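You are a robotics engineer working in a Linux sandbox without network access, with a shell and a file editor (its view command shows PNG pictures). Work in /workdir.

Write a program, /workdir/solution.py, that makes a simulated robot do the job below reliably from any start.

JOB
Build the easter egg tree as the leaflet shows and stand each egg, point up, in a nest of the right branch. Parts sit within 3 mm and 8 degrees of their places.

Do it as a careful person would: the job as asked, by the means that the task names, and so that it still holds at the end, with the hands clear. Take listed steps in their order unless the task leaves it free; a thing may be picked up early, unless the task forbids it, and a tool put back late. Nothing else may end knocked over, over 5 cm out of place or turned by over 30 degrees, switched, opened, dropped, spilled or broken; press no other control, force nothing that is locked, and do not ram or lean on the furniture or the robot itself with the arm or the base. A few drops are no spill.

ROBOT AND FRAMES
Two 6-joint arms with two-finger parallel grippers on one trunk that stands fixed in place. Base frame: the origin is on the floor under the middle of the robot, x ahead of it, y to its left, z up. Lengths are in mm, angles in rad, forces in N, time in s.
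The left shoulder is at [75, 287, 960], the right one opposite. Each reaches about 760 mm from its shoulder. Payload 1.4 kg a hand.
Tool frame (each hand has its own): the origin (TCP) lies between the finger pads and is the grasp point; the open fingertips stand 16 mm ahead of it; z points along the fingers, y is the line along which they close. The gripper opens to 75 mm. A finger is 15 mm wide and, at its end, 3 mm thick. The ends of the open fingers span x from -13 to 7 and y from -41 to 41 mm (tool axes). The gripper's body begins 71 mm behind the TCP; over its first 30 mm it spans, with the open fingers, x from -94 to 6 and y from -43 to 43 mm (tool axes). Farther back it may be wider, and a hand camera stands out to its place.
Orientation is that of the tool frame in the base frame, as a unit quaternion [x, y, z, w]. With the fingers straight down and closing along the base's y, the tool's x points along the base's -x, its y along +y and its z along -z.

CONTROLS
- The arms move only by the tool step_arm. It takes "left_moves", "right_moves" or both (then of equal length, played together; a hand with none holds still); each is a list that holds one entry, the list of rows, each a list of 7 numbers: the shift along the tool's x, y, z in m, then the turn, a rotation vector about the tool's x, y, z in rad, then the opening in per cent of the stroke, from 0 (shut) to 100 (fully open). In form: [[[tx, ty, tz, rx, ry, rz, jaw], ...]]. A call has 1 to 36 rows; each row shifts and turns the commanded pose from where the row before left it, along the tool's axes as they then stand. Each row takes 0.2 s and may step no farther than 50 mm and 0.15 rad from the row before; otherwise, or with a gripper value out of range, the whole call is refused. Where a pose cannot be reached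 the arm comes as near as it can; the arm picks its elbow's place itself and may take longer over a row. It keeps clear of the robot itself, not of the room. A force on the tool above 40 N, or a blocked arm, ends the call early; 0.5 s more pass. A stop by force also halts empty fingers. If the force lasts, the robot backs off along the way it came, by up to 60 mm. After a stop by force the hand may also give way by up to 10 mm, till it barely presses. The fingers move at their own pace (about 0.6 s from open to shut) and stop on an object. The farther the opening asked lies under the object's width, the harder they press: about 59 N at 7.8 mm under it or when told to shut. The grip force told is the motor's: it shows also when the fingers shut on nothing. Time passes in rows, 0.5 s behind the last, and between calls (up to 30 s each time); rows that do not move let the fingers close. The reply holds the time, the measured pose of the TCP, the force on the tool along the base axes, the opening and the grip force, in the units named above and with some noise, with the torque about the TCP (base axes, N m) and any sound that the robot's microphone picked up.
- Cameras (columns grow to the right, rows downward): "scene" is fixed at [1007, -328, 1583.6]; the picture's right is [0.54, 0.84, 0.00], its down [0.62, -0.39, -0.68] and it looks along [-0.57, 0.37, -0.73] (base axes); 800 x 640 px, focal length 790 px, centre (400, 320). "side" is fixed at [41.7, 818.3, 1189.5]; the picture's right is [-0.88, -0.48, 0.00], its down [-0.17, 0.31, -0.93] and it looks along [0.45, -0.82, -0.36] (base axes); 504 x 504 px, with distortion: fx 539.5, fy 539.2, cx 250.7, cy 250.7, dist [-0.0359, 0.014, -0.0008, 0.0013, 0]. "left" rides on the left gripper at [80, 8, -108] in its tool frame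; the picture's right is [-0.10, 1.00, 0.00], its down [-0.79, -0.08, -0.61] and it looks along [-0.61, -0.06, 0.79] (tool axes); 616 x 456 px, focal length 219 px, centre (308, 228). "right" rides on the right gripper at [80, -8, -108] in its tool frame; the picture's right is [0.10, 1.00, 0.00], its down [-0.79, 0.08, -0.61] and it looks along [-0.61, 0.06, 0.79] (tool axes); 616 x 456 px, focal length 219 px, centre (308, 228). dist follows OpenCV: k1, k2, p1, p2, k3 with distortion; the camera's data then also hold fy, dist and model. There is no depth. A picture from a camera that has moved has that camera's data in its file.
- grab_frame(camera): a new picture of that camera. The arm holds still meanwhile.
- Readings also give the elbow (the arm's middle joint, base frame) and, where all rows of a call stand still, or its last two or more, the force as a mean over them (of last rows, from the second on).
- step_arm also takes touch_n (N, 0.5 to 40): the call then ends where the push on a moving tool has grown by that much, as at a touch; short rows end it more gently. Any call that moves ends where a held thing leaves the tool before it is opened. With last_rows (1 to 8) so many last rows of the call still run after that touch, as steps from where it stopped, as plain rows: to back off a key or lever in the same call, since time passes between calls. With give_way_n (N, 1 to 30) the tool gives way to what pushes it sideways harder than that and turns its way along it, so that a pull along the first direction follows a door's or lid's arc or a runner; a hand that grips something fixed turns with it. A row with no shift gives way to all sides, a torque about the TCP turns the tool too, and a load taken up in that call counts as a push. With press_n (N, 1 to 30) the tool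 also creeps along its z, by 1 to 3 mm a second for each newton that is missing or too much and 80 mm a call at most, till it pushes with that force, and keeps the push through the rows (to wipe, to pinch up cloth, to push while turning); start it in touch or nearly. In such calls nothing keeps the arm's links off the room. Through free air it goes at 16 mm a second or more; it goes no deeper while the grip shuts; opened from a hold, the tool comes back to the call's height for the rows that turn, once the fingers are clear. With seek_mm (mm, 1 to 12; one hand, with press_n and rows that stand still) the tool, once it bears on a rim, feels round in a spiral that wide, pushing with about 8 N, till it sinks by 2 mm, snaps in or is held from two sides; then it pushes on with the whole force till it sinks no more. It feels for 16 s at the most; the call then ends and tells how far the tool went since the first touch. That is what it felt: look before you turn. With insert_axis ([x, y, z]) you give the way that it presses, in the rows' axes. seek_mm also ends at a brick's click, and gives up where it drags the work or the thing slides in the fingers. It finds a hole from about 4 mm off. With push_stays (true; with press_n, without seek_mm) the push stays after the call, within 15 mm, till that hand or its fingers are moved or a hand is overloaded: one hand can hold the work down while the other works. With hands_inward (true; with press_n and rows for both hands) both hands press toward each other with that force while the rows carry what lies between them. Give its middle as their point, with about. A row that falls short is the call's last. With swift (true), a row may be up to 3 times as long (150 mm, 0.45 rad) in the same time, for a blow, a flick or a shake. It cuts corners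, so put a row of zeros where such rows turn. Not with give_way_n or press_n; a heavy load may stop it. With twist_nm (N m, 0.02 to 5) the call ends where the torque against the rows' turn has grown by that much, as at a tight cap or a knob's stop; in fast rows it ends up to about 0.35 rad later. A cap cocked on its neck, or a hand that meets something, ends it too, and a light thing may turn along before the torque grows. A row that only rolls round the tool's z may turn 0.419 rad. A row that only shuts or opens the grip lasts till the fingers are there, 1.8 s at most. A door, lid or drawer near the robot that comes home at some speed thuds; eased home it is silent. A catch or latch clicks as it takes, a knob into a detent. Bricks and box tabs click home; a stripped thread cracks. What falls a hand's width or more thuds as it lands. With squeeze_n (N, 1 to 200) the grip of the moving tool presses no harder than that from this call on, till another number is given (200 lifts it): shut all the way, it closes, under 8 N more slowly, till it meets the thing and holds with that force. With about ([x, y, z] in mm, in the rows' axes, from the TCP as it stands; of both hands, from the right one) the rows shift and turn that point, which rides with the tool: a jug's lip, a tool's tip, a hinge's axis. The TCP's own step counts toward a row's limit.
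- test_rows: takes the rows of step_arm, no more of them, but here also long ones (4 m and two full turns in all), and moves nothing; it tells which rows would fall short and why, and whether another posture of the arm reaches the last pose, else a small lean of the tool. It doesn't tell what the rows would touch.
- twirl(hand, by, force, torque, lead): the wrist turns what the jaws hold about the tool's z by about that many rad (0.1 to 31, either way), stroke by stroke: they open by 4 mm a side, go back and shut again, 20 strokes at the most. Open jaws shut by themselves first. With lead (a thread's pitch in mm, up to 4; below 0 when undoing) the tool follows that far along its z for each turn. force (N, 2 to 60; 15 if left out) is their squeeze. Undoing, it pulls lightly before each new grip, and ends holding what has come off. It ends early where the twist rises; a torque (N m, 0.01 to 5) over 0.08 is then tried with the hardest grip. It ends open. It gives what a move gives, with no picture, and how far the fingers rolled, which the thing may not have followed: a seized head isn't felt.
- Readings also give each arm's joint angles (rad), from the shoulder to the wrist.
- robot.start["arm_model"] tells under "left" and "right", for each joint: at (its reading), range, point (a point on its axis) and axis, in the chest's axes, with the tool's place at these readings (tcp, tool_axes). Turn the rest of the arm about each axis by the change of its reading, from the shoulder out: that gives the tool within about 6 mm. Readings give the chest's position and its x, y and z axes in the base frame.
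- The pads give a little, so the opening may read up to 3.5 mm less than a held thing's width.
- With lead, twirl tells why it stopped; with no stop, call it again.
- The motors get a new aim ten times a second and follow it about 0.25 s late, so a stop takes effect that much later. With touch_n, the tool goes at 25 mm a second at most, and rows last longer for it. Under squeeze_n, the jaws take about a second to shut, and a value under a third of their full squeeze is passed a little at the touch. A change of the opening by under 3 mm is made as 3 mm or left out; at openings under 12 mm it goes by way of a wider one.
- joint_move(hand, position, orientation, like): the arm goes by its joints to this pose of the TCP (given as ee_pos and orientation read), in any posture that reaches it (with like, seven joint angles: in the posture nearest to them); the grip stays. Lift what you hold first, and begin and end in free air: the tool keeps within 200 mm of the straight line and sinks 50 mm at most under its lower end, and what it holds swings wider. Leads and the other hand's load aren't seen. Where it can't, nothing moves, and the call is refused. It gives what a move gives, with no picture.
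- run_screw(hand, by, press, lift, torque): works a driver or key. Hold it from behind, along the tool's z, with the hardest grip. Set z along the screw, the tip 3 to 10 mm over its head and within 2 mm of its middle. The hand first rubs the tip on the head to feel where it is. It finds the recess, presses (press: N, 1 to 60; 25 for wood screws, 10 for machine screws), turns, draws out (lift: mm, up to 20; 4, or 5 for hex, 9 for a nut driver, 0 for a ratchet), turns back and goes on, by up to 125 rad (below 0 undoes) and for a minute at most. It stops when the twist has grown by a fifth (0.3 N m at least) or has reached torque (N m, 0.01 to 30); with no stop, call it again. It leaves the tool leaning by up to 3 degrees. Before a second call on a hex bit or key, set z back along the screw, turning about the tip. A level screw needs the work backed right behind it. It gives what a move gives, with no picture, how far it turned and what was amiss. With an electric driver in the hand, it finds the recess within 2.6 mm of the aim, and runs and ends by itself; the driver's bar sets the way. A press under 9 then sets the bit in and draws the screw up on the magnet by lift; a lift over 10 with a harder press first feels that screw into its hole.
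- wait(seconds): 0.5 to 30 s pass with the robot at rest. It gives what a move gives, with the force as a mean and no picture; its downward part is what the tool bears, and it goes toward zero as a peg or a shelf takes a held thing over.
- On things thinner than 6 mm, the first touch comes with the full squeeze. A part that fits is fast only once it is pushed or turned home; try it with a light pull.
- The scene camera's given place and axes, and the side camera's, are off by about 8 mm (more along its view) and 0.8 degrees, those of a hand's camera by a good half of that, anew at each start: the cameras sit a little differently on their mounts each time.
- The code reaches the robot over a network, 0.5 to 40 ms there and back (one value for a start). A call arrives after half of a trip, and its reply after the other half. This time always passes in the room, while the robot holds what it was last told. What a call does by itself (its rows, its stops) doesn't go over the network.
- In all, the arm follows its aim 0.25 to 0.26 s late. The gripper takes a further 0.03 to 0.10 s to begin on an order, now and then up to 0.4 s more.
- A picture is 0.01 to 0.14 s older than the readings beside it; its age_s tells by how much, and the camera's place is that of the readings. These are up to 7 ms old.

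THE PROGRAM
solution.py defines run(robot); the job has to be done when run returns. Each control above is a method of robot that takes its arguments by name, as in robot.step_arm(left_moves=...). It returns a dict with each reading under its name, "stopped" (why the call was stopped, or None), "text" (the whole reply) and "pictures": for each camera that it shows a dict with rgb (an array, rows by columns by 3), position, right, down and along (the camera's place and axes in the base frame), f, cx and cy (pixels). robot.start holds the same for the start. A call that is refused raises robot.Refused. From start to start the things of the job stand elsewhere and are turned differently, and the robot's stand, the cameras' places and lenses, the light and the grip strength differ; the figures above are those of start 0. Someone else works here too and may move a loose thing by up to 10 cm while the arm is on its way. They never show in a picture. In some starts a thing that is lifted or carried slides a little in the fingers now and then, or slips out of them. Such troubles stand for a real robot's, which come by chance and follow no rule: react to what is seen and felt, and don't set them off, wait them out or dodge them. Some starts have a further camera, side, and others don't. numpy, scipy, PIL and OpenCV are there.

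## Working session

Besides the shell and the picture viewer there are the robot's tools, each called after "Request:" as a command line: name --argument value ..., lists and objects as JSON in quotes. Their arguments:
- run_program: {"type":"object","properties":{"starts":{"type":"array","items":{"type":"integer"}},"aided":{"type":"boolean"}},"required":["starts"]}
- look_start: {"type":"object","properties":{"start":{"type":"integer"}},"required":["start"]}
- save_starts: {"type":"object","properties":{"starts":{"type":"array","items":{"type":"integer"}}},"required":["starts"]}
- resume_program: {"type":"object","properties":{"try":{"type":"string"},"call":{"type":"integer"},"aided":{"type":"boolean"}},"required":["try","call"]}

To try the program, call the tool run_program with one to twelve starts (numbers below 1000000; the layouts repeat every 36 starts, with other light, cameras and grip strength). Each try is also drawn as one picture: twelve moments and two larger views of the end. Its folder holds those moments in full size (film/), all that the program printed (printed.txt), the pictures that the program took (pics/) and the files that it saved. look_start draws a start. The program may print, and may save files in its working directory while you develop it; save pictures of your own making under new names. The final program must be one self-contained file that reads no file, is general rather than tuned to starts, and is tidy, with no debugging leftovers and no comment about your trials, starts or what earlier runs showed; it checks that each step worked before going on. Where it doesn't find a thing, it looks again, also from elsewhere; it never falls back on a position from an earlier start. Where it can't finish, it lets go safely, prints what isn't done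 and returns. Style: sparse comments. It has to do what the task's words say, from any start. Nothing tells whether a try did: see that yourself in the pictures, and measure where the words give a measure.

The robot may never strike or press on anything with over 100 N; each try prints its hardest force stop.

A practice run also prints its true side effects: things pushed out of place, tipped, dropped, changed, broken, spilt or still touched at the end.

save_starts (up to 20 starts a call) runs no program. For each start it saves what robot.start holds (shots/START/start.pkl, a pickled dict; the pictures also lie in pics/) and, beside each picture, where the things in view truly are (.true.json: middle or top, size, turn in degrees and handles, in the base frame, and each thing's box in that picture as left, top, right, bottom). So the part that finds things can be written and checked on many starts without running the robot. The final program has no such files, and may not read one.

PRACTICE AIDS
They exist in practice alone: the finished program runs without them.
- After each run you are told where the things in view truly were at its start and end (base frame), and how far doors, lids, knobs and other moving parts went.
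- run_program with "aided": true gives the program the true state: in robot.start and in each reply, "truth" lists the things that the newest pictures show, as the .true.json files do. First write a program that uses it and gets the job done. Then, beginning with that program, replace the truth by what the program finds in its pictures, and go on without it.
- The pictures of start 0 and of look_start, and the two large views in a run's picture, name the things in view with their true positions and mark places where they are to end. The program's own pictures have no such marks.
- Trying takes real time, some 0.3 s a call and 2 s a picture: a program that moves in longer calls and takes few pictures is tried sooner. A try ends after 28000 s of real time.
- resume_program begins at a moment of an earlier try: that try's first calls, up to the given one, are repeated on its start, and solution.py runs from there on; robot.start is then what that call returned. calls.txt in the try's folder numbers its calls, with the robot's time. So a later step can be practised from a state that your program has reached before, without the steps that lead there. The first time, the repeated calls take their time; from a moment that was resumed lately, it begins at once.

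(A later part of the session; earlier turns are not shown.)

```bash
cd /workdir; cat src/d_arm.py src/e_plan.py
```

```text
# ---------------------------------------------------------------- arms

class Mishap(Exception):
    """A step did not go as it should."""


UPPER, FORE, WRIST, BEND, TCP = 264.0, 252.24, 74.0, 0.24017, np.array([44.0, 0.0, 166.3])
LOWEST = np.array([-2.3, -1.45, 0.44, -1.47, -1.47, -1.97])
HIGHEST = np.array([2.3, 1.97, 2.95, 1.47, 1.47, 1.97])
PLAY = np.array([3.0, 1.0, 0.7, 0.8, 2.0, 1.3]) / 1000
STROKE, SPARE = 75.0, 0.07


def links(q):
    """The middles of the shoulder, the elbow and both wrist joints, from the arm's foot."""
    pitch = np.cumsum(q[1:4]) - (0, BEND, 0)
    out = 20 + np.r_[0, np.cumsum((UPPER, FORE, WRIST) * np.sin(pitch))]
    return np.c_[out * np.cos(q[0]), out * np.sin(q[0]), np.r_[0, np.cumsum((UPPER, FORE, WRIST) * np.cos(pitch))]]


def forward(q):
    R = turn(2, q[0]) @ turn(1, q[1] + q[2] + q[3]) @ turn(0, q[4]) @ turn(2, q[5])
    return pose(links(q)[3] + R @ TCP, R)


def inverse(T):
    wrist = T[:3, 3] - T[:3, :3] @ TCP
    swing = np.arctan2(wrist[1], wrist[0])
    M = turn(2, swing).T @ T[:3, :3]
    pitch = np.arctan2(M[0, 2], M[2, 2]) % (2 * np.pi)
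    out, up = np.hypot(wrist[0], wrist[1]) - 20 - WRIST * np.sin(pitch), wrist[2] - WRIST * np.cos(pitch)
    bend = np.arccos(np.clip((out ** 2 + up ** 2 - UPPER ** 2 - FORE ** 2) / (2 * UPPER * FORE), -1, 1))
    lift = np.arctan2(out, up) - np.arctan2(FORE * np.sin(bend), UPPER + FORE * np.cos(bend))
    return np.array([swing, lift, bend + BEND, pitch - lift - bend - BEND,
                     -np.arcsin(np.clip(M[1, 2], -1, 1)), np.arctan2(M[1, 0], M[1, 1])])


def load(q):
    """Roughly, the weight's lever on each joint."""
    levers = 0.62 * np.sin(np.cumsum(q[1:4]))
    return np.r_[0, np.cumsum(levers[::-1])[::-1], 0.4 * np.sin(q[4]) * np.cos(q[1:4].sum()), 0]


def slopes(f, x):
    """How the pose f(x) moves, in its own axes, with each element of x."""
    back = inv(f(x))
    return np.array([twist(back @ f(x + d)) for d in 1e-5 * np.eye(len(x))]).T / 1e-5


@cache
def hand_balls(opening):
    """Balls (x, y, z, radius) that fill out the hand, in the tool's axes."""
    z = np.array([15.5, 9, 1, -8, -18, -28, -38, -49, -60])
    backs, thicks = np.interp(-z, (-16, 11, 37, 60), (-7, -26, -47, -92)), np.interp(-z, (-16, 11, 37, 60), (3, 7, 17, 24))
    balls = [(x, side * (opening / 2 + y), c, np.interp(-c, (0, 60), (0, 4)))
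             for c, back, thick in zip(z, backs, thicks) for x in np.linspace(back, 6.5, int((6.5 - back) / 11) + 2)
             for side in (-1, 1) for y in (0, thick)]
    balls += [(x, y, -79, 10) for x in np.linspace(-86, -2, 7) for y in np.linspace(-35, 35, 6)]
    balls += [(-44, 0, c, 32) for c in (-105, -125, -145, -170)] + [(-82, 0, -98, 17)]
    return np.array(balls + [(x, 0, -120, 13) for x in range(-5, 75, 15)] + [(86, y, -116, 17) for y in (-7, 7)])


class Arm:
    """One arm: its readings, a running estimate of how they differ from the truth, and its moves."""

    def __init__(self, robot, name):
        self.robot, self.name, self.sign = robot, name, 1 if name == 'right' else -1
        self.foot = pose((60, -300 * self.sign, 960))
        self.read(robot.start)
        self.command, self.jaw, self.side, self.held = self.told, STROKE, np.zeros(6), None
        self.lag = np.array([(-7, -28, -22, -19, -13, -13), (6, 22, 16, 16, 11, 12)]) / 1000
        picture = robot.start['pictures'].get(name) or robot.grab_frame(camera=name)['pictures'][name]
        self.mount = inv(self.told) @ camera(picture)
        # Joint offsets, joint sag, the foot's pose and the camera mount's pose.
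        self.bias = np.zeros(24)
        self.doubt = np.diag(np.r_[0.015, 0.02, 0.02, 0.05, 0.04, 0.04, [0.012] * 6,
                                   np.repeat([8, 0.012, 3.5, 0.008], 3)] ** 2)
        self.eye, self.tone = Body(np.eye(4)), None
        self.hand = Thing('hand', inv(self.mount), (4, 4, 4, 0.3, 0.3, 0.3), self.eye)
        self.predict()
        self.home = self.joints(pose((340, -250 * self.sign, 970), downward(0, 5 * DEG)))
        self.park = self.joints(pose((280, -460 * self.sign, 970), downward(-0.5 * self.sign, 0)))

    def read(self, reply):
        self.reply, self.opening = reply, reply[self.name + '_grip_width']
        self.told = pose(reply[self.name + '_ee_pos'], Rotation.from_quat(reply[self.name + '_orientation']).as_matrix())
        j = reply[self.name + '_joint angles']
        q = np.array([self.sign * j[0], j[1], j[3], j[4], self.sign * (j[5] - np.pi / 2), self.sign * j[6]])
        scale = np.repeat([10, 1400], 3)
        J, off = slopes(forward, q) * scale[:, None], twist(inv(self.foot @ forward(q)) @ self.told) * scale
        self.q = q + np.linalg.solve(J.T @ J + 1e6 * np.eye(6), J.T @ off)

    def eye_at(self, q, side, bias):
        true = q + bias[:6] + bias[6:12] * load(q) - PLAY * side
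        return self.foot @ screw(bias[12:18]) @ forward(true) @ self.mount @ screw(bias[18:])

    def predict(self):
        self.eye.local = self.expected = self.eye_at(self.q, self.side, self.bias)
        self.H = slopes(lambda bias: self.eye_at(self.q, self.side, bias), self.bias)
        self.eye.cov = self.spread = self.H @ self.doubt @ self.H.T + np.diag(np.repeat([0.1, 3e-4], 3) ** 2)
        self.before = self.foot @ screw(self.bias[12:18])
        self.after = self.mount @ screw(self.bias[18:]) @ self.hand.local
        self.hand.solids = hand_shape(self.opening)

    def learn(self):
        """Take the camera's pose as fitted to a picture into the estimate."""
        seen, cov = self.eye.local, self.eye.cov
        gain = self.doubt @ self.H.T @ np.linalg.inv(self.spread)
        for _ in range(2):
            self.bias = self.bias + gain @ twist(inv(self.eye_at(self.q, self.side, self.bias)) @ seen)
        self.doubt = self.doubt - gain @ (self.spread - cov) @ gain.T
        self.predict()

    def tool(self, q, side=0):
        return self.before @ forward(q + self.bias[:6] + self.bias[6:12] * load(q) - PLAY * side) @ self.after

    def unsure(self, q):
        """By how many mm the tool may lie beside where it is expected at q."""
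        J = slopes(lambda bias: self.eye_at(q, 0, bias) @ self.hand.local, self.bias)[:3]
        return np.sqrt(np.trace(J @ self.doubt @ J.T))

    def joints(self, T, side=0, spare=0):
        """The readings at which the tool is truly at T, or None if they lie over `spare` beyond the ranges in use."""
        q = inverse(inv(self.before) @ T @ inv(self.after)) - self.bias[:6] + PLAY * side
        q = q - self.bias[6:12] * load(q)
        return q if (q > LOWEST - spare).all() and (q < HIGHEST + spare).all() and q[2] + self.bias[2] > 0.3 else None

    def balls(self, q, hand):
        """Balls that fill out the arm at q, with the given ones in its hand."""
        joints = apply(self.foot, links(q))
        motor = joints[3] - turn(2, q[0]) @ turn(1, q[1:4].sum()) @ (62, 0, 0)
        limbs = np.concatenate([np.linspace(a, b, n) for a, b, n in zip(joints, joints[1:], (5, 7, 2))] + [[motor]])[2:]
        return np.r_[np.c_[apply(self.tool(q), hand[:, :3]), hand[:, 3]], np.c_[limbs, np.full(len(limbs), 42)]]

    def send(self, aims, rest, **options):
        """Command the joint angles one after the other, then hold still for `rest` rows."""
        rows, jaw = [], float(np.clip(self.jaw / STROKE * 100, 0, 100))
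        for aim in aims:
            goal = self.foot @ forward(aim)
            whole = twist(inv(self.command) @ goal)
            for left in range(int(max(np.linalg.norm(whole[:3]) / 48, np.linalg.norm(whole[3:]) / 0.145)) + 1, 0, -1):
                d = twist(inv(self.command) @ goal) / left
                self.command = self.command @ screw(d)
                rows.append([*map(float, d[:3] / 1000), *map(float, d[3:]), jaw])
        rows += [[0, 0, 0, 0, 0, 0, jaw]] * rest
        start = self.q
        for i in range(0, len(rows), 36):
            reply = self.robot.step_arm(**{self.name + '_moves': [rows[i:i + 36]]}, **options)
            trouble = reply['stopped'] or next((key for key in reply if 'out of reach' in key), None)
            self.read(reply)
            if trouble:
                self.restart()
                break
            if self.held and self.opening < 8:
                trouble = f'the {self.held.kind} is lost'
                break
        self.doubt[:6, :6] += np.eye(6) * (0.004 ** 2 * np.linalg.norm(self.q - start) + 0.0003 ** 2)
        self.predict()
        if trouble:
            raise Mishap(f'the {self.name} arm stopped: {trouble}')

    def restart(self):
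        """After a stop, make the commanded pose a known one again."""
        self.command = shifted(self.told, UP * 3)
        try:
            self.robot.joint_move(hand=self.name, position=self.command[:3, 3].tolist(), like=list(self.reply[self.name + '_joint angles']),
                                  orientation=Rotation.from_matrix(self.command[:3, :3]).as_quat().tolist())
        except self.robot.Refused:
            self.command = self.told
        self.read(self.robot.wait(seconds=0.5))

    def friction(self, q):
        """By how much each joint trails its command at q, going down and going up its range."""
        return self.lag * (1 + 0.6 * (abs(load(q)) - (0, 1, 0.68, 0.2, 0.1, 0)))

    def follow(self, route, pace=42, ease=False):
        """Go through the joint angles of the route, at `pace` mm a row, commanding ahead by the joints' friction.

        With ease, the commands end in the middle of the friction, where no joint creeps on.
        """
        aims, q, run = [], self.q, np.zeros(6)
        for goal in route:
            d = twist(inv(forward(q)) @ forward(goal))
            count = int(max(np.linalg.norm(d[:3]) / pace, np.linalg.norm(d[3:]) / 0.12, abs(goal - q).max() / 0.15)) + 1
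            step = (goal - q) / count
            for _ in range(count):
                q, run = q + step, np.where(step * run > 0, run + step, step)
                self.side = np.clip(self.side + step / 0.003, -1, 1)
                aims.append(q + ([1 - self.side, 1 + self.side] * self.friction(q)).mean(0))
        self.send(aims + ([aims[-1], aims[-1], q + self.friction(q).mean(0)] if ease else []), 0 if ease else 2)
        for i in np.flatnonzero((abs(run) > 0.009) & (abs(self.q - q) < 0.02)):
            self.lag[int(run[i] > 0), i] += 0.4 * (q[i] - self.q[i])

    def line(self, T, pace=14):
        """Take the tool straight to T."""
        start = self.hand.T
        d = twist(inv(start) @ T)
        count = int(np.linalg.norm(d[:3]) / 25) + 1
        route = [self.joints(start @ screw(d * (k + 1) / count), 0, SPARE) for k in range(count)]
        if route[-1] is None:
            raise Mishap(f'the {self.name} arm cannot reach')
        self.follow([q for q in route if q is not None], pace)

    def run_up(self, away):
        """A small step in all joints, enough to free each from its friction, that moves the tool about by `away`."""
        J = self.hand.T[:3, :3] @ slopes(self.tool, self.q)[:3]
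        least, plain = np.array([9, 20, 16, 16, 15, 15]) / 1000, np.linalg.pinv(J) @ away
        steps = [signs * np.maximum(least, signs * plain) for signs in map(np.array, product((-1, 1), repeat=6))]
        return min((step for step in steps if step[1] < 0), key=lambda step: np.linalg.norm(J @ step - away))

    def hit(self, T, away):
        """Back off and come to T, so that every joint ends moving and lands alike each time."""
        back = self.run_up(away)
        q = self.joints(T, -np.sign(back), SPARE)
        if q is None:
            raise Mishap(f'the {self.name} arm cannot reach')
        self.follow([q + back, q + back, q + back / 2, q], 40, ease=True)

    def dip(self, angle):
        """Lower the arm by the shoulder alone; friction holds the other joints where they are."""
        aim = self.q + self.friction(self.q).mean(0)
        aim[1] = self.q[1] + self.friction(self.q)[1, 1]
        self.side[1] = 1
        self.send([aim + np.eye(6)[1] * angle * k / 3 for k in (1, 2, 3)], 2)

    def shut(self, force):
        self.jaw = 0
        self.send([], 3, squeeze_n=force)

    def open(self, opening):
        """Stop leaning on what is held, then let go."""
        self.send([self.q + self.friction(self.q).mean(0)], 0)
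        self.jaw = opening
        self.send([], 1)


# ---------------------------------------------------------------- planning

CEILING, LEVERS = 1040, np.array([450, 450, 330, 220, 160, 90])
FINGER = np.array([(6.5, 16), (-7, 16), (-26, -11)])


def downward(swing, tilt):
    """The fingers pointing down, then tilted about their closing line (below 0: the camera goes low) and swung round."""
    return turn(2, swing) @ np.diag([-1.0, 1, -1]) @ turn(1, tilt)


def apart(a, b):
    return cdist(a[:, :3], b[:, :3]) - a[:, 3:] - b[:, 3]


class Room:
    """What is in the way: the solids of some things, and some balls."""

    def __init__(self, things, balls=np.zeros((0, 4))):
        placed = [(thing.T, solid) for thing in things for solid in thing.solids]
        self.bounds = np.array([[*apply(T, solid.centre), solid.radius] for T, solid in placed]).reshape(-1, 4)
        self.planes, self.balls = [solid.planes @ inv(T) for T, solid in placed], balls

    def gap(self, balls, least=25.0):
        near = apart(self.bounds, balls) < least
        for i in np.flatnonzero(near.any(1)):
            some, planes = balls[near[i]], self.planes[i]
            least = min(least, ((some[:, :3] @ planes[:, :3].T + planes[:, 3]).max(1) - some[:, 3]).min())
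        return apart(self.balls, balls).min(initial=least)


def fixture(points, parent, stuff='grip'):
    thing = Thing('fixture', np.eye(4), np.ones(6))
    thing.parent, thing.solids = parent, [Solid(points, stuff, UNSEEN)]
    return thing


def part_balls(kind, T):
    return np.c_[apply(T, skin(kind)[0][::2]), np.ones(len(skin(kind)[0][::2]))]


def grasps(kind, T, ways):
    """Ways to hold a part that rests at T, in families that come to the same where it may be set down in `ways` turns.

    A hold gives the tool's pose in the part's axes and the point and width between the pads; a rough one is unfit for pegs.
    """
    lying, families = lean(T) > 0.8, {}
    swings, tilts = np.arange(0, 360, 360 / max(ways, 24)), range(-90, 36, 10 if ways < 30 else 5)
    if lying:
        swings = np.arctan2(T[2, 1], T[2, 0]) / DEG + np.array([0, 180, -15, 15, 165, 195])
        tilts = [sign * tilt for sign in (-1, 1) for tilt in (35, 42, 48, 55, 62, 75, 90, 105, 120)]
    # The point between the pads, the height that the fingertips stay above, the width, roughness, swings and tilts.
    if kind in REACH:
        holds = [((0, 0, 7), 2.5, 24.6, False, (0, 180), tilts)]
        holds += [((x, 0, 9), 2.5, 45.8, True, (30, 150, 210, 330), (-20, -35, -50)) for x in (-REACH[kind], REACH[kind])]
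    elif kind == 'bird':
        holds = [((0, 0, 50.5), 0, 58, True, (90, 270), tilts) if lying else ((0, 0, 37), 27, 14.8, False, (0, 180), tilts)]
    elif kind == 'trunk piece':
        holds = [((0, 0, 21 if lying else 24), 6, 27, False, swings, tilts)]
    else:
        holds = [((0, 0, 24.5), 14.5, 42, False, swings, tilts)]
    bottom = apply(T, np.concatenate([solid.points for solid in SHAPES[kind]]))[:, 2].min()
    for point, clear, width, rough, swings, tilts in holds:
        for swing, tilt in product(swings, tilts):
            R, depth = downward(swing * DEG, tilt * DEG), 3
            for M, spare in ((T[:3, :3] @ R, apply(T, point)[2] - bottom - 2.5), (R, point[2] - clear)):
                if M[2, 2] < -0.45:
                    depth = max(depth, ((-FINGER @ M[2, ::2]).max() + abs(M[2, 1]) * (width / 2 + 12) - spare) / -M[2, 2])
            grasp = SimpleNamespace(T=pose(point - R[:, 2] * min(depth, 14), R), point=point, width=width, rough=rough)
            turns = (swing + 0.01) * ways // 360
            families.setdefault(rounded(upright((0, 0, 0), -turns * 2 * np.pi / ways) @ grasp.T), []).append(grasp)
    return list(families.values())


def rounded(T):
    return (np.rint(T[:3] * [50, 50, 50, 2] + 0.01) + 0.0).tobytes()


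def strain(q):
    """A cost for postures near the ends of the joints' ranges, and for a stretched arm."""
    if q is None:
        return np.inf
    return (np.maximum(0.2 - np.minimum(q - LOWEST, HIGHEST - q), 0) ** 2).sum() * 60 + max(load(q)[1] - 1.45, 0) ** 2 * 40


class Rater:
    """Rates the tool's poses at a place and straight above it, by the arm's posture and the room round the hand."""

    def __init__(self, things, supports):
        self.room, self.floor, self.known = Room([thing for thing in things if thing not in supports]), Room(supports), {}

    def __call__(self, arm, T, opening, lift, least=0):
        key = arm, opening, lift, rounded(T)
            self.known[key] = self.rate(arm, T, hand_balls(opening), lift, least)

    def rate(self, arm, T, hand, lift, least):
        postures, cost = [arm.joints(shifted(T, UP * up)) for up in (0, lift)], 0
        if postures[0] is None or postures[1] is None:
            return np.inf
        for q in (*postures, np.mean(postures, 0)):
            balls = arm.balls(q, hand)
            gap = min(self.room.gap(balls, 14), self.floor.gap(balls[balls[:, 3] > 5], 14))
            if gap < least + 3 or self.floor.gap(balls, 0) < least:
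                return np.inf
            cost = max(cost, strain(q) + ((14 - gap) / 4) ** 2 + q[4] ** 2 / 2)
        over = arm.joints(shifted(T, UP * (lift + 40)))
        roofed = over is not None and self.room.gap(arm.balls(over, hand), 8) < 8
        return cost + 5 * roofed + (T[2, 0] + 0.2) ** 2 * 2 + max(q[0] * arm.sign, 0)


def route(arm, goal, room, hand, effort):
    """Joint angles, one a row, that take the arm to the goal well clear of the room but for both ends; or None."""
    rng, ends = np.random.default_rng(0), [(balls, room.gap(balls)) for balls in (arm.balls(q, hand) for q in (arm.q, goal))]
    front = np.flatnonzero(hand[:, 3] < 2)

    def free(q):
        balls = arm.balls(q, hand)
        margin = min([20] + [gap - 1 + 0.15 * max(np.linalg.norm((balls - end)[front], axis=1).max() - 35, 0) for end, gap in ends])
        return balls[0, 2] < CEILING and room.gap(balls, margin) >= margin

    def between(a, b, step):
        return np.linspace(a, b, int(np.linalg.norm(arm.balls(a, hand) - arm.balls(b, hand), axis=1).max() / step) + 2)[1:]

    def grow(tree, aim):
        """Lengthen the tree's nearest path toward the aim as far as it is free."""
        path = min(tree, key=lambda path: np.linalg.norm((path[-1] - aim) * LEVERS))
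        way = list(takewhile(free, between(path[-1], aim, 8)))
        if way:
            tree.append(path + way[-1:])
        return way and way[-1]

    trees, aim = ([[arm.q]], [[goal]]), goal
    for turn_no in range(effort):
        near, far = trees[turn_no % 2], trees[1 - turn_no % 2]
        reached = [] if aim is None else grow(near, aim)
        if len(reached) and np.array_equal(grow(far, reached), reached):
            break
        if rng.random() < 0.6:
            step = rng.normal(size=3) * rng.choice([10, 40]) + UP * rng.choice([20, 70])
            aim = arm.joints(shifted(arm.tool(far[rng.integers(len(far))][-1]), step))
        else:
            aim = np.clip(rng.dirichlet([1, 1, 1]) @ [arm.q, goal, arm.home] + rng.normal(size=6) * 0.3, LOWEST, HIGHEST)
    else:
        return None
    corners = trees[0][-1] + trees[1][-1][::-1]
    marks, q, rows = [q for a, b in zip(corners, corners[1:]) for q in between(a, b, 30)], arm.q, []
    while marks:
        k = next((k for k in range(len(marks) - 1, 0, -1) if all(map(free, between(q, marks[k], 8)[::-1]))), 0)
        spent = 0
        for q in between(q, marks[k], 4):
            spent += 4 / np.clip(1.6 * room.gap(arm.balls(q, hand)), 8, 40)
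            if spent >= 0.9:
                rows, spent = rows + [q], 0
        marks, rows = marks[k + 1:], rows + [q]
    return rows


def vantages(arm, target, worth):
    """Postures with the target in the camera's view, the best first: near, and with a line of sight of high worth."""
    found = []
    for bearing, out, up, aside, tilt in product(range(0, 360, 30), (70, 120, 180, 260), (40, 90, 150), (0, -35, 35, -70, 70), (0, -20, -40)):
        T = pose(target + turn(2, bearing * DEG) @ (-out, 0, up), downward((bearing + aside) * DEG, tilt * DEG))
        camera = T @ arm.mount
        x, y, z = apply(inv(camera), target)
        if abs(x) < 0.95 * z and -0.7 * z < y < 0.45 * z and T[2, 3] < 1030:
            q, ray = arm.joints(T), target - camera[:3, 3]
            if strain(q) < 1:
                found.append(((worth(unit(ray)) if worth else 1) * 200 / max(np.linalg.norm(ray), 190) - 0.06 * np.linalg.norm(q - arm.q), q))
    return [q for _, q in sorted(found, key=lambda pair: -pair[0])]
```

```bash
cd /workdir; sed -n 1,380p src/f_job.py
```

```text
# ---------------------------------------------------------------- the job

BOARD_LEVEL, NEST_FLOOR = 752.0, 5.7
STACK = ['trunk piece', 'long branch', 'trunk piece', 'middle branch', 'trunk piece', 'short branch', 'bird']
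PARTS = ['foot', *REACH, *EGGS, *EGGS, 'trunk piece', 'trunk piece', 'trunk piece', 'bird']
SYMMETRY = {'trunk piece': 4, 'bird': 1, **dict.fromkeys(REACH, 2)}
HOVER, SLACK = 32, 10


def opening_for(grasp):
    return min(grasp.width + 18, STROKE)


def middle(part):
    return apply(part.T, skin(part.kind)[0].mean(0))


class Site:
    """Where a part is to sit: a pose on a base, which the part enters from `depth` above, in any of `ways` turns."""

    def __init__(self, base, local, depth, ways, supports):
        self.base, self.local, self.depth, self.ways, self.supports = base, local, depth, ways, supports
        self.lift, self.play = (depth + 14, 1.5) if base.kind in REACH else (depth + 22, 0.8)

    def level(self, way=0, up=0):
        return self.base.levelled() @ self.local @ upright(UP * up, way * 2 * np.pi / self.ways)

    def at(self, way=0, up=0):
        """The part's pose: plumb, but where the site is while the tree leans."""
        return shifted(self.level(way, up), ((self.base.T - self.base.levelled()) @ self.local)[:3, 3])

    def offset(self, part):
        return inv(self.base.T @ self.local) @ part.T

    def near(self, part):
        centre = skin(part.kind)[0].mean(0)
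        return np.linalg.norm(apply(self.offset(part), centre) - centre) < 22

    def holds(self, part, lenience=1.0):
        """A part is straight once it is down on its peg; an egg either stands on its flat end or lies well over."""
        off = self.offset(part)
        return (np.linalg.norm(apply(off, UP * 20) - UP * 20) < 5 * lenience and lean(off) < 11 * DEG
                and abs(wrap(heading(off), 2 * np.pi / self.ways)) < 7 * DEG * lenience)

    def seat(self, part):
        """Take a part to sit as its peg or its nest allows."""
        off = self.offset(part)
        T = self.base.T @ self.local @ upright((*np.clip(off[:2, 3] * 0.7, -self.play, self.play), 0), heading(off))
        part.put(T, (0.5, 0.5, 0.15, 0.2, 0.2, 1.5), self.supports[-1])
        self.place = part.local[:3, 3]


class Job:
    def __init__(self, robot):
        self.robot, self.arms = robot, [Arm(robot, 'left'), Arm(robot, 'right')]
        self.board = Thing('board', upright((450, 0, BOARD_LEVEL)), np.ones(6))
        self.furnish()
        self.overseer = Body(camera(robot.start['pictures']['scene']), (10, 10, 10, 1, 1, 1))
        self.parts, self.tree, self.sites, self.rings, self.leads, self.views, self.seen = [], [], {}, [], [], [], {}

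    def furnish(self):
        """The table, the leaflet's stand behind the board, the robot's own platform and the layer that loose parts lie in."""
        self.table = fixture(box((-230, 600), (-900, 900), (-60, -12)), self.board)
        self.apron = fixture(box((-185, 185), (-410, 410), (-14, -12)), self.board, 'table')
        self.leaflet = fixture(slab([(195, -12), (330, 255), (600, 255), (600, -12)], 450), self.board)
        self.platform = fixture(box((-300, 188), (-418, 418), (808, 884)), None)
        self.layer = fixture(box((-230, 200), (-550, 550), (0, 58)), self.board)

    @property
    def things(self):
        return [self.board, self.apron, self.platform] + self.parts + [arm.hand for arm in self.arms]

    @property
    def stack(self):
        """The parts that are threaded on the foot's peg and on each other, from the bottom up."""
        return [part for part in self.tree[2:] if part.kind not in EGGS]

    def other(self, arm):
        return self.arms[arm is self.arms[0]]

    def holder(self):
        return next((arm for arm in self.arms if arm.held), None)

    def loose(self, kind):
        return [part for part in self.parts if part.kind == kind and part not in self.tree]

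    def missing(self):
        return list((Counter(PARTS) - Counter(part.kind for part in self.parts)).elements())

    def forget(self, part):
        """Give up a part's place as known; it is the first where the part will be sought."""
        self.parts.remove(part)
        self.tree = [other for other in self.tree if other is not part]
        self.leads.append(part)
        part.put(part.T if part.parent in self.tree else shifted(part.T, UP * (BOARD_LEVEL + 20 - middle(part)[2])), np.ones(6))
        for arm in self.arms:
            arm.held = None if arm.held is part else arm.held

    # Looking

    def snap(self, arms):
        return [View(self.robot.grab_frame(camera=arm.name)['pictures'][arm.name], arm.eye) for arm in arms]

    def sight(self, arms, unsteady):
        """Take pictures and keep those whose camera can be fitted to the steady things. Returns their arms."""
        steady = [thing for thing in self.things if thing not in unsteady and thing.parent not in [arm.eye for arm in self.arms]]
        self.views, self.seen = [], {}
        for arm, view in zip(arms, self.snap(arms)):
            arm.tone = view.balance(self.things, arm.tone)
            if view.locate(self.things, steady) > -0.25:
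                arm.eye.cov, arm.eye.rest = arm.spread, arm.expected
                self.views.append(view)
            else:
                arm.predict()
        return [arm for arm in arms if arm.eye in [view.eye for view in self.views]]

    def look(self, arms):
        """Fit the cameras, the hands and the parts to new pictures. Returns the share of each outline that is borne out."""
        tipping = self.stack if len(self.stack) == len(STACK) else []
        arms = self.sight(arms, riders(self.parts, tipping[0]) if tipping else [])
        if not arms:
            return Counter()
        for part in self.parts:
            tips, turns = 0.8 * (part in tipping), 0.3 * (part.kind not in EGGS and part not in self.tree[:2])
            part.loosen((0.2, 0.2, 0, tips, tips, turns))
            if part in self.tree[2:]:
                site = self.sites[part]
                part.tether(site.place, (0.6 * site.play, 0.6 * site.play, 0.2 + 0.6 * tips))
        wanted = self.parts + [arm.hand for arm in arms]
        self.seen = refine(self.views, self.things, [arm.eye for arm in arms] + wanted, (7, 4, 2.5, 1.5), [self.board] + wanted)
        for branch in tipping[1::2]:
            if self.seen[branch][0] > 40 and self.seen[branch][1] < 0.6:
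                fit_tipping(self.views, self.things, branch)
                self.seen = refine(self.views, self.things, riders(self.parts, tipping[0]), (4, 2.5, 1.5), self.parts)
        for arm in arms:
            arm.learn()
        return Counter({thing: share for thing, (_, share) in self.seen.items()})

    def spots(self):
        """Points on the board and on the table round it where a part may rest."""
        cells = np.mgrid[-200:201:4, -560:561:4].reshape(2, -1).T
        spots = apply(self.board.T, np.c_[cells, np.where((abs(cells) < (150, 370)).all(1), 0, -12)])
        return spots[spots[:, 0] > 205]

    def seats(self, kind):
        """The sites on the tree where a lost part of this kind may have come to rest."""
        due, site = self.next_step() if self.tree else (None, None)
        return self.nests(REACH, self.parts) if kind in EGGS else [site] * (kind == due)

    def add(self, part):
        for site in self.seats(part.kind):
            if site.near(part):
                part.put(part.T, (2, 2, 2, 5, 5, 10), site.supports[-1])
        self.parts.append(part)
        if part.kind == 'foot':
            part.put(upright(part.T[:3, 3], heading(self.board.T)), (3, 3, 0.1, 0.1, 0.1, 0.1))
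            self.tree = [part, Thing('peg', part.T, (0.3, 0.3, 0.1, 0.1, 0.1, 1.5), part)]
            self.parts.append(self.tree[1])
        refine(self.views, self.things, [view.eye for view in self.views] + self.parts, (5, 3, 1.5))
        if part.kind == 'trunk piece':
            fit_spin(self.views, self.things, part)

    def search(self, trust=0.85):
        """Seek the missing parts in the newest pictures, the plainest first. What is seen but not trusted becomes a lead."""
        while self.views and self.missing():
            fits = [find(self.views, self.things, kind, self.spots(), [site.at() for site in self.seats(kind)])
                    for kind in dict.fromkeys(self.missing())]
            fits, count = sorted(filter(None, fits), key=lambda fit: -fit.trust), len(self.parts)
            for fit in fits:
                if fit.trust > max(trust, fits[0].trust - 0.3) and Room(self.parts[count:]).gap(part_balls(fit.thing.kind, fit.T)) > -6:
                    self.add(fit.thing)
            if len(self.parts) == count:
                self.leads += [fit.thing for fit in fits if all(np.linalg.norm(middle(lead) - middle(fit.thing)) > 30 for lead in self.leads)]
                break
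        self.leads = [lead for lead in self.leads if lead.kind in self.missing()]

    def review(self, trust=0.85):
        """Give up the parts that the newest pictures do not bear out, and seek them there."""
        fixed = self.tree[:2] + self.stack[:len(STACK) - 1] + [arm.held for arm in self.arms]
        for part, (count, share) in self.seen.items():
            if part in self.parts and part not in fixed:
                if part.kind in EGGS and part.parent and count > 25 and (share < 0.7 or part not in self.tree):
                    share = self.check_egg(part)
                blurred = count > 35 and share < (0.3 if part.kind == 'bird' else 0.4) and not part.parent
                if blurred or share < 0.6 and likeness(self.views, self.things, part).wrong > 0.4:
                    self.forget(part)
        self.search(trust)

    def check_egg(self, egg):
        """See whether an egg stands upright; one that has toppled counts as loose. Returns the share borne out."""
        standing = upright((*apply(egg.T, UP * EGG_BELLY)[:2], BOARD_LEVEL))
        if egg.parent:
            standing = min((site.base.T @ site.local for site in self.nests([egg.parent.kind], [])),
                           key=lambda T: np.linalg.norm((T - egg.T)[:3, 3]))
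        share = fit_tilt(self.views, self.things, egg, standing).share
        self.seen[egg] = self.seen[egg][0], share
        if egg in self.tree and self.sites[egg].holds(egg):
            self.sites[egg].seat(egg)
        elif egg in self.tree:
            self.tree.remove(egg)
        return share

    def overlook(self):
        """A picture of the whole table, with its camera fitted to the things."""
        view = View(self.robot.grab_frame(camera='scene')['pictures']['scene'], self.overseer)
        self.overseer.loosen((10, 10, 10, 1, 1, 1))
        tone = view.balance(self.things)
        view.locate(self.things, [self.board, self.apron] + self.parts)
        view.balance(self.things, tone)
        self.views, self.seen = [view], {}

    def survey(self):
        self.board.local = find_board(View(self.robot.start['pictures']['scene'], self.overseer), BOARD_LEVEL)
        for arm in self.arms:
            arm.follow([arm.home])
        told, self.views = np.array([arm.eye.T[:3, 3] for arm in self.arms]), self.snap(self.arms)
        for arm, view in zip(self.arms, self.views):
            arm.eye.loosen((15, 15, 0, 0, 0, 2))
            arm.tone = view.balance(self.things)
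            view.locate(self.things, [self.board, self.apron], np.inf)
            arm.tone = view.balance(self.things, arm.tone)
            refine([view], self.things, [arm.hand], (16, 10, 5, 2), [arm.hand])
        # Lay the scene where both cameras are nearest to their readings.
        seen = np.array([arm.eye.T[:3, 3] for arm in self.arms])
        yaw = np.angle(complex(*(told[0] - told[1])[:2]) / complex(*(seen[0] - seen[1])[:2]))
        shift = upright(told.mean(0) * (1, 1, 0), yaw) @ pose(-seen.mean(0) * (1, 1, 0))
        for body in [self.board, self.overseer] + [arm.eye for arm in self.arms]:
            body.local = shift @ body.local
        self.search()
        for arm in self.arms:
            arm.learn()
        for y in (225, -250):
            self.examine(apply(self.board.T, (0, y, 20)), lambda ray: abs(ray[1]) + 0.2)

    def examine(self, target, worth, trust=0.85):
        """Look at a place from near by, with the arm on its side if it can, and seek the missing parts there."""
        for arm in sorted(self.arms, key=lambda arm: np.linalg.norm(arm.foot[:3, 3] - target)):
            if self.watch(arm, target, worth):
                self.look([arm])
                return self.review(trust)

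    def seek(self, kinds):
        """Follow the leads, and look at one place after another until no part of these kinds is missing."""
        tour, followed = list(product((0, 1), [(0, -280), (0, 0), (0, 280), (-120, -120), (-120, 120), (0, -440), (0, 440)])), []
        overlooked = False
        while tour:
            repeats = [sum(np.linalg.norm(middle(lead) - place) < 40 for place in followed) for lead in self.leads]
            if min(repeats, default=3) < 3:
                lead = self.leads.pop(np.argmin(repeats))
                across = lead.T[:3, 1] if lead.kind == 'bird' else turn(2, min(repeats) * 2.1) @ (0.3, 0, -1)
                followed.append(middle(lead))
                self.examine(middle(lead), lambda ray: abs(ray @ across) ** 2, 0.8 - 0.13 * min(repeats))
            elif set(kinds) & set(self.missing()):
                if len(tour) % 4 == 2 and not overlooked:
                    overlooked = True
                    self.overlook()
                    self.search(np.inf)
                    continue
                (axis, (x, y)), overlooked = tour.pop(0), False
                self.examine(apply(self.board.T, (x, y, 20)), lambda ray: abs(ray[axis]) + 0.2)
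            else:
                break
        self.leads = []

    # Moving

    def load(self, arm):
        hand = hand_balls(round(max(arm.opening, arm.jaw)))
        return np.r_[hand, part_balls(arm.held.kind, inv(arm.hand.T) @ arm.held.T)] if arm.held else hand

    def obstacles(self, but):
        return [self.board, self.table, self.leaflet, self.platform] + [part for part in self.parts if part is not but]

    def room(self, arm, more=np.zeros((0, 4))):
        """What is in the arm's way: while a part is missing, that is the whole layer that it may lie in."""
        other = self.other(arm)
        balls = np.r_[other.balls(other.q, self.load(other)), more] + (0, 0, 0, 12)
        return Room(self.obstacles(arm.held) + [self.layer] * bool(self.missing()), balls)

    def way(self, arm, goal):
        """A free way to a posture; the other arm is parked if it bars it."""
        if goal is None:
            raise Mishap(f'the {arm.name} arm cannot reach')
        other, hand = self.other(arm), self.load(arm)
        barred = apart(self.room(arm).balls, arm.balls(goal, hand)).min() < 15
        way = None if barred else route(arm, goal, self.room(arm), hand, 200)
        if way is None and abs(other.q - other.park).max() > 0.1:
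            aside = route(other, other.park, self.room(other), self.load(other), 1500)
            if aside:
                other.follow(aside)
        way = way or route(arm, goal, self.room(arm), hand, 1500)
        if way is None:
            raise Mishap(f'no free way for the {arm.name} arm')
        return way

    def travel(self, arm, T):
        """Take the tool to T; where the arm is unsure of its place, look before the last stretch."""
        way = self.way(arm, arm.joints(T, 0, SPARE))
        far = [i for i, q in enumerate(way) if np.linalg.norm((arm.tool(q) - T)[:3, 3]) > 55]
        if far and arm.unsure(way[-1]) > 5:
            arm.follow(way[:far[-1] + 1])
            self.look([arm])
            way = self.way(arm, arm.joints(T, 0, SPARE))
        arm.follow(way)

    def watch(self, arm, target, worth=None, keep_off=np.zeros((0, 4))):
        """Bring the arm's camera to a place with a clear view of the target."""
        room, hand, other, tries = self.room(arm, keep_off), self.load(arm), self.other(arm), 0
        points = target + np.array(box((-12, 12), (-12, 12), (-10, 14)))
        for q in vantages(arm, target, worth):
            if room.gap(arm.balls(q, hand)) < 22:
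                continue
            fingers = Thing('hand', arm.tool(q), np.ones(6))
            fingers.solids, eye = arm.hand.solids, (fingers.T @ arm.mount)[:3, 3]
            depth = cast(self.parts + [self.platform, other.hand, fingers], eye, unit(points - eye))[0]
            if (depth < np.linalg.norm(points - eye, axis=1) - 45).sum() > 1:
                continue
            way, tries = route(arm, q, self.room(arm), hand, 150), tries + 1
            if way:
                arm.follow(way)
            if way or tries == 4:
                return bool(way)
        return False

    # Choosing holds

    def best_move(self, kind, start, site, picking, placing):
        """The easiest hold that takes a part from the pose `start` to the site, and its pose there."""
        best, goals = SimpleNamespace(cost=np.inf), [site.at(way) for way in range(site.ways)]
        for arm, family in product(self.arms, grasps(kind, start, site.ways)):
            if family[0].rough and site.base.kind in PEGS:
                continue
            tools = [goal @ family[0].T for goal in goals]
            costs = [placing(arm, tool, family[0].width + SLACK, site.lift) for tool in tools]
            for grasp in family if min(costs) < best.cost else ():
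                cost = min(costs) + picking(arm, start @ grasp.T, opening_for(grasp), HOVER) + 3 * grasp.rough
                if cost < best.cost:
                    best = SimpleNamespace(cost=cost, arm=arm, grasp=grasp, site=site, end=tools[np.argmin(costs)] @ inv(grasp.T))
        return best

    def nests(self, branches, eggs):
        """The nests of these branches that hold none of these eggs."""
        sites = [Site(branch, pose((side * REACH[branch.kind], 0, NEST_FLOOR)), NEST_TOP - NEST_FLOOR, 72, [branch])
                 for branch in self.tree if branch.kind in branches for side in (-1, 1)]
        return [site for site in sites if not any(site.near(egg) for egg in eggs if egg.kind in EGGS)]

    def stands(self, part, lying, near):
        """Free places to put a part down and take a new hold, the nearest first."""
        rest, yaws = np.eye(4), (0, 90) if part.kind in REACH else range(0, 360, 45) if part.kind == 'bird' else (0,)
        if lying:
            rest, yaws = upright((0, 0, 0), -np.arctan2(part.T[1, 2], part.T[0, 2])) @ pose(R=part.T[:3, :3]), range(0, 360, 45)
            points = apply(rest, skin(part.kind)[0])
            rest = shifted(rest, -np.r_[points.mean(0)[:2], points[:, 2].min()])
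        in_ring = part.kind in EGGS and not lying
        places = self.rings if in_ring else list(product((-120, -75, -30, 40, 105), range(-330, 331, 55), [0]))
        room, found = Room([thing for thing in self.parts if thing is not part]), []
        for p, yaw in product(sorted(places, key=lambda p: np.linalg.norm(apply(self.board.T, p) - near)), yaws):
            local = upright(p, yaw * DEG) @ rest
            points = part_balls(part.kind, local)[:, :3]
            ringed = not in_ring and self.rings and cdist(self.rings, points).min() < 35
            if (abs(points[:, :2]) < (145, 365)).all() and not ringed and room.gap(part_balls(part.kind, self.board.T @ local)) > 14:
                ways = 1 if lying or part.kind == 'bird' else 2 if part.kind in REACH else 24
                found.append(Site(self.board, local, 8 * in_ring, ways, []))
        return found

    def rater(self, part, supports):
        return Rater(self.obstacles(part), [self.board, self.table, *supports])

    def plan(self, part, site):
        """The next move of a part toward its site: straight there, or to where a better hold can be taken."""
        @cache
        def rater(*supports):
            return self.rater(part, supports)

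        def move(start, supports, goal):
            return self.best_move(part.kind, start, goal, rater(*supports), rater(*goal.supports))

        def via(best, stands, enough, onward):
```

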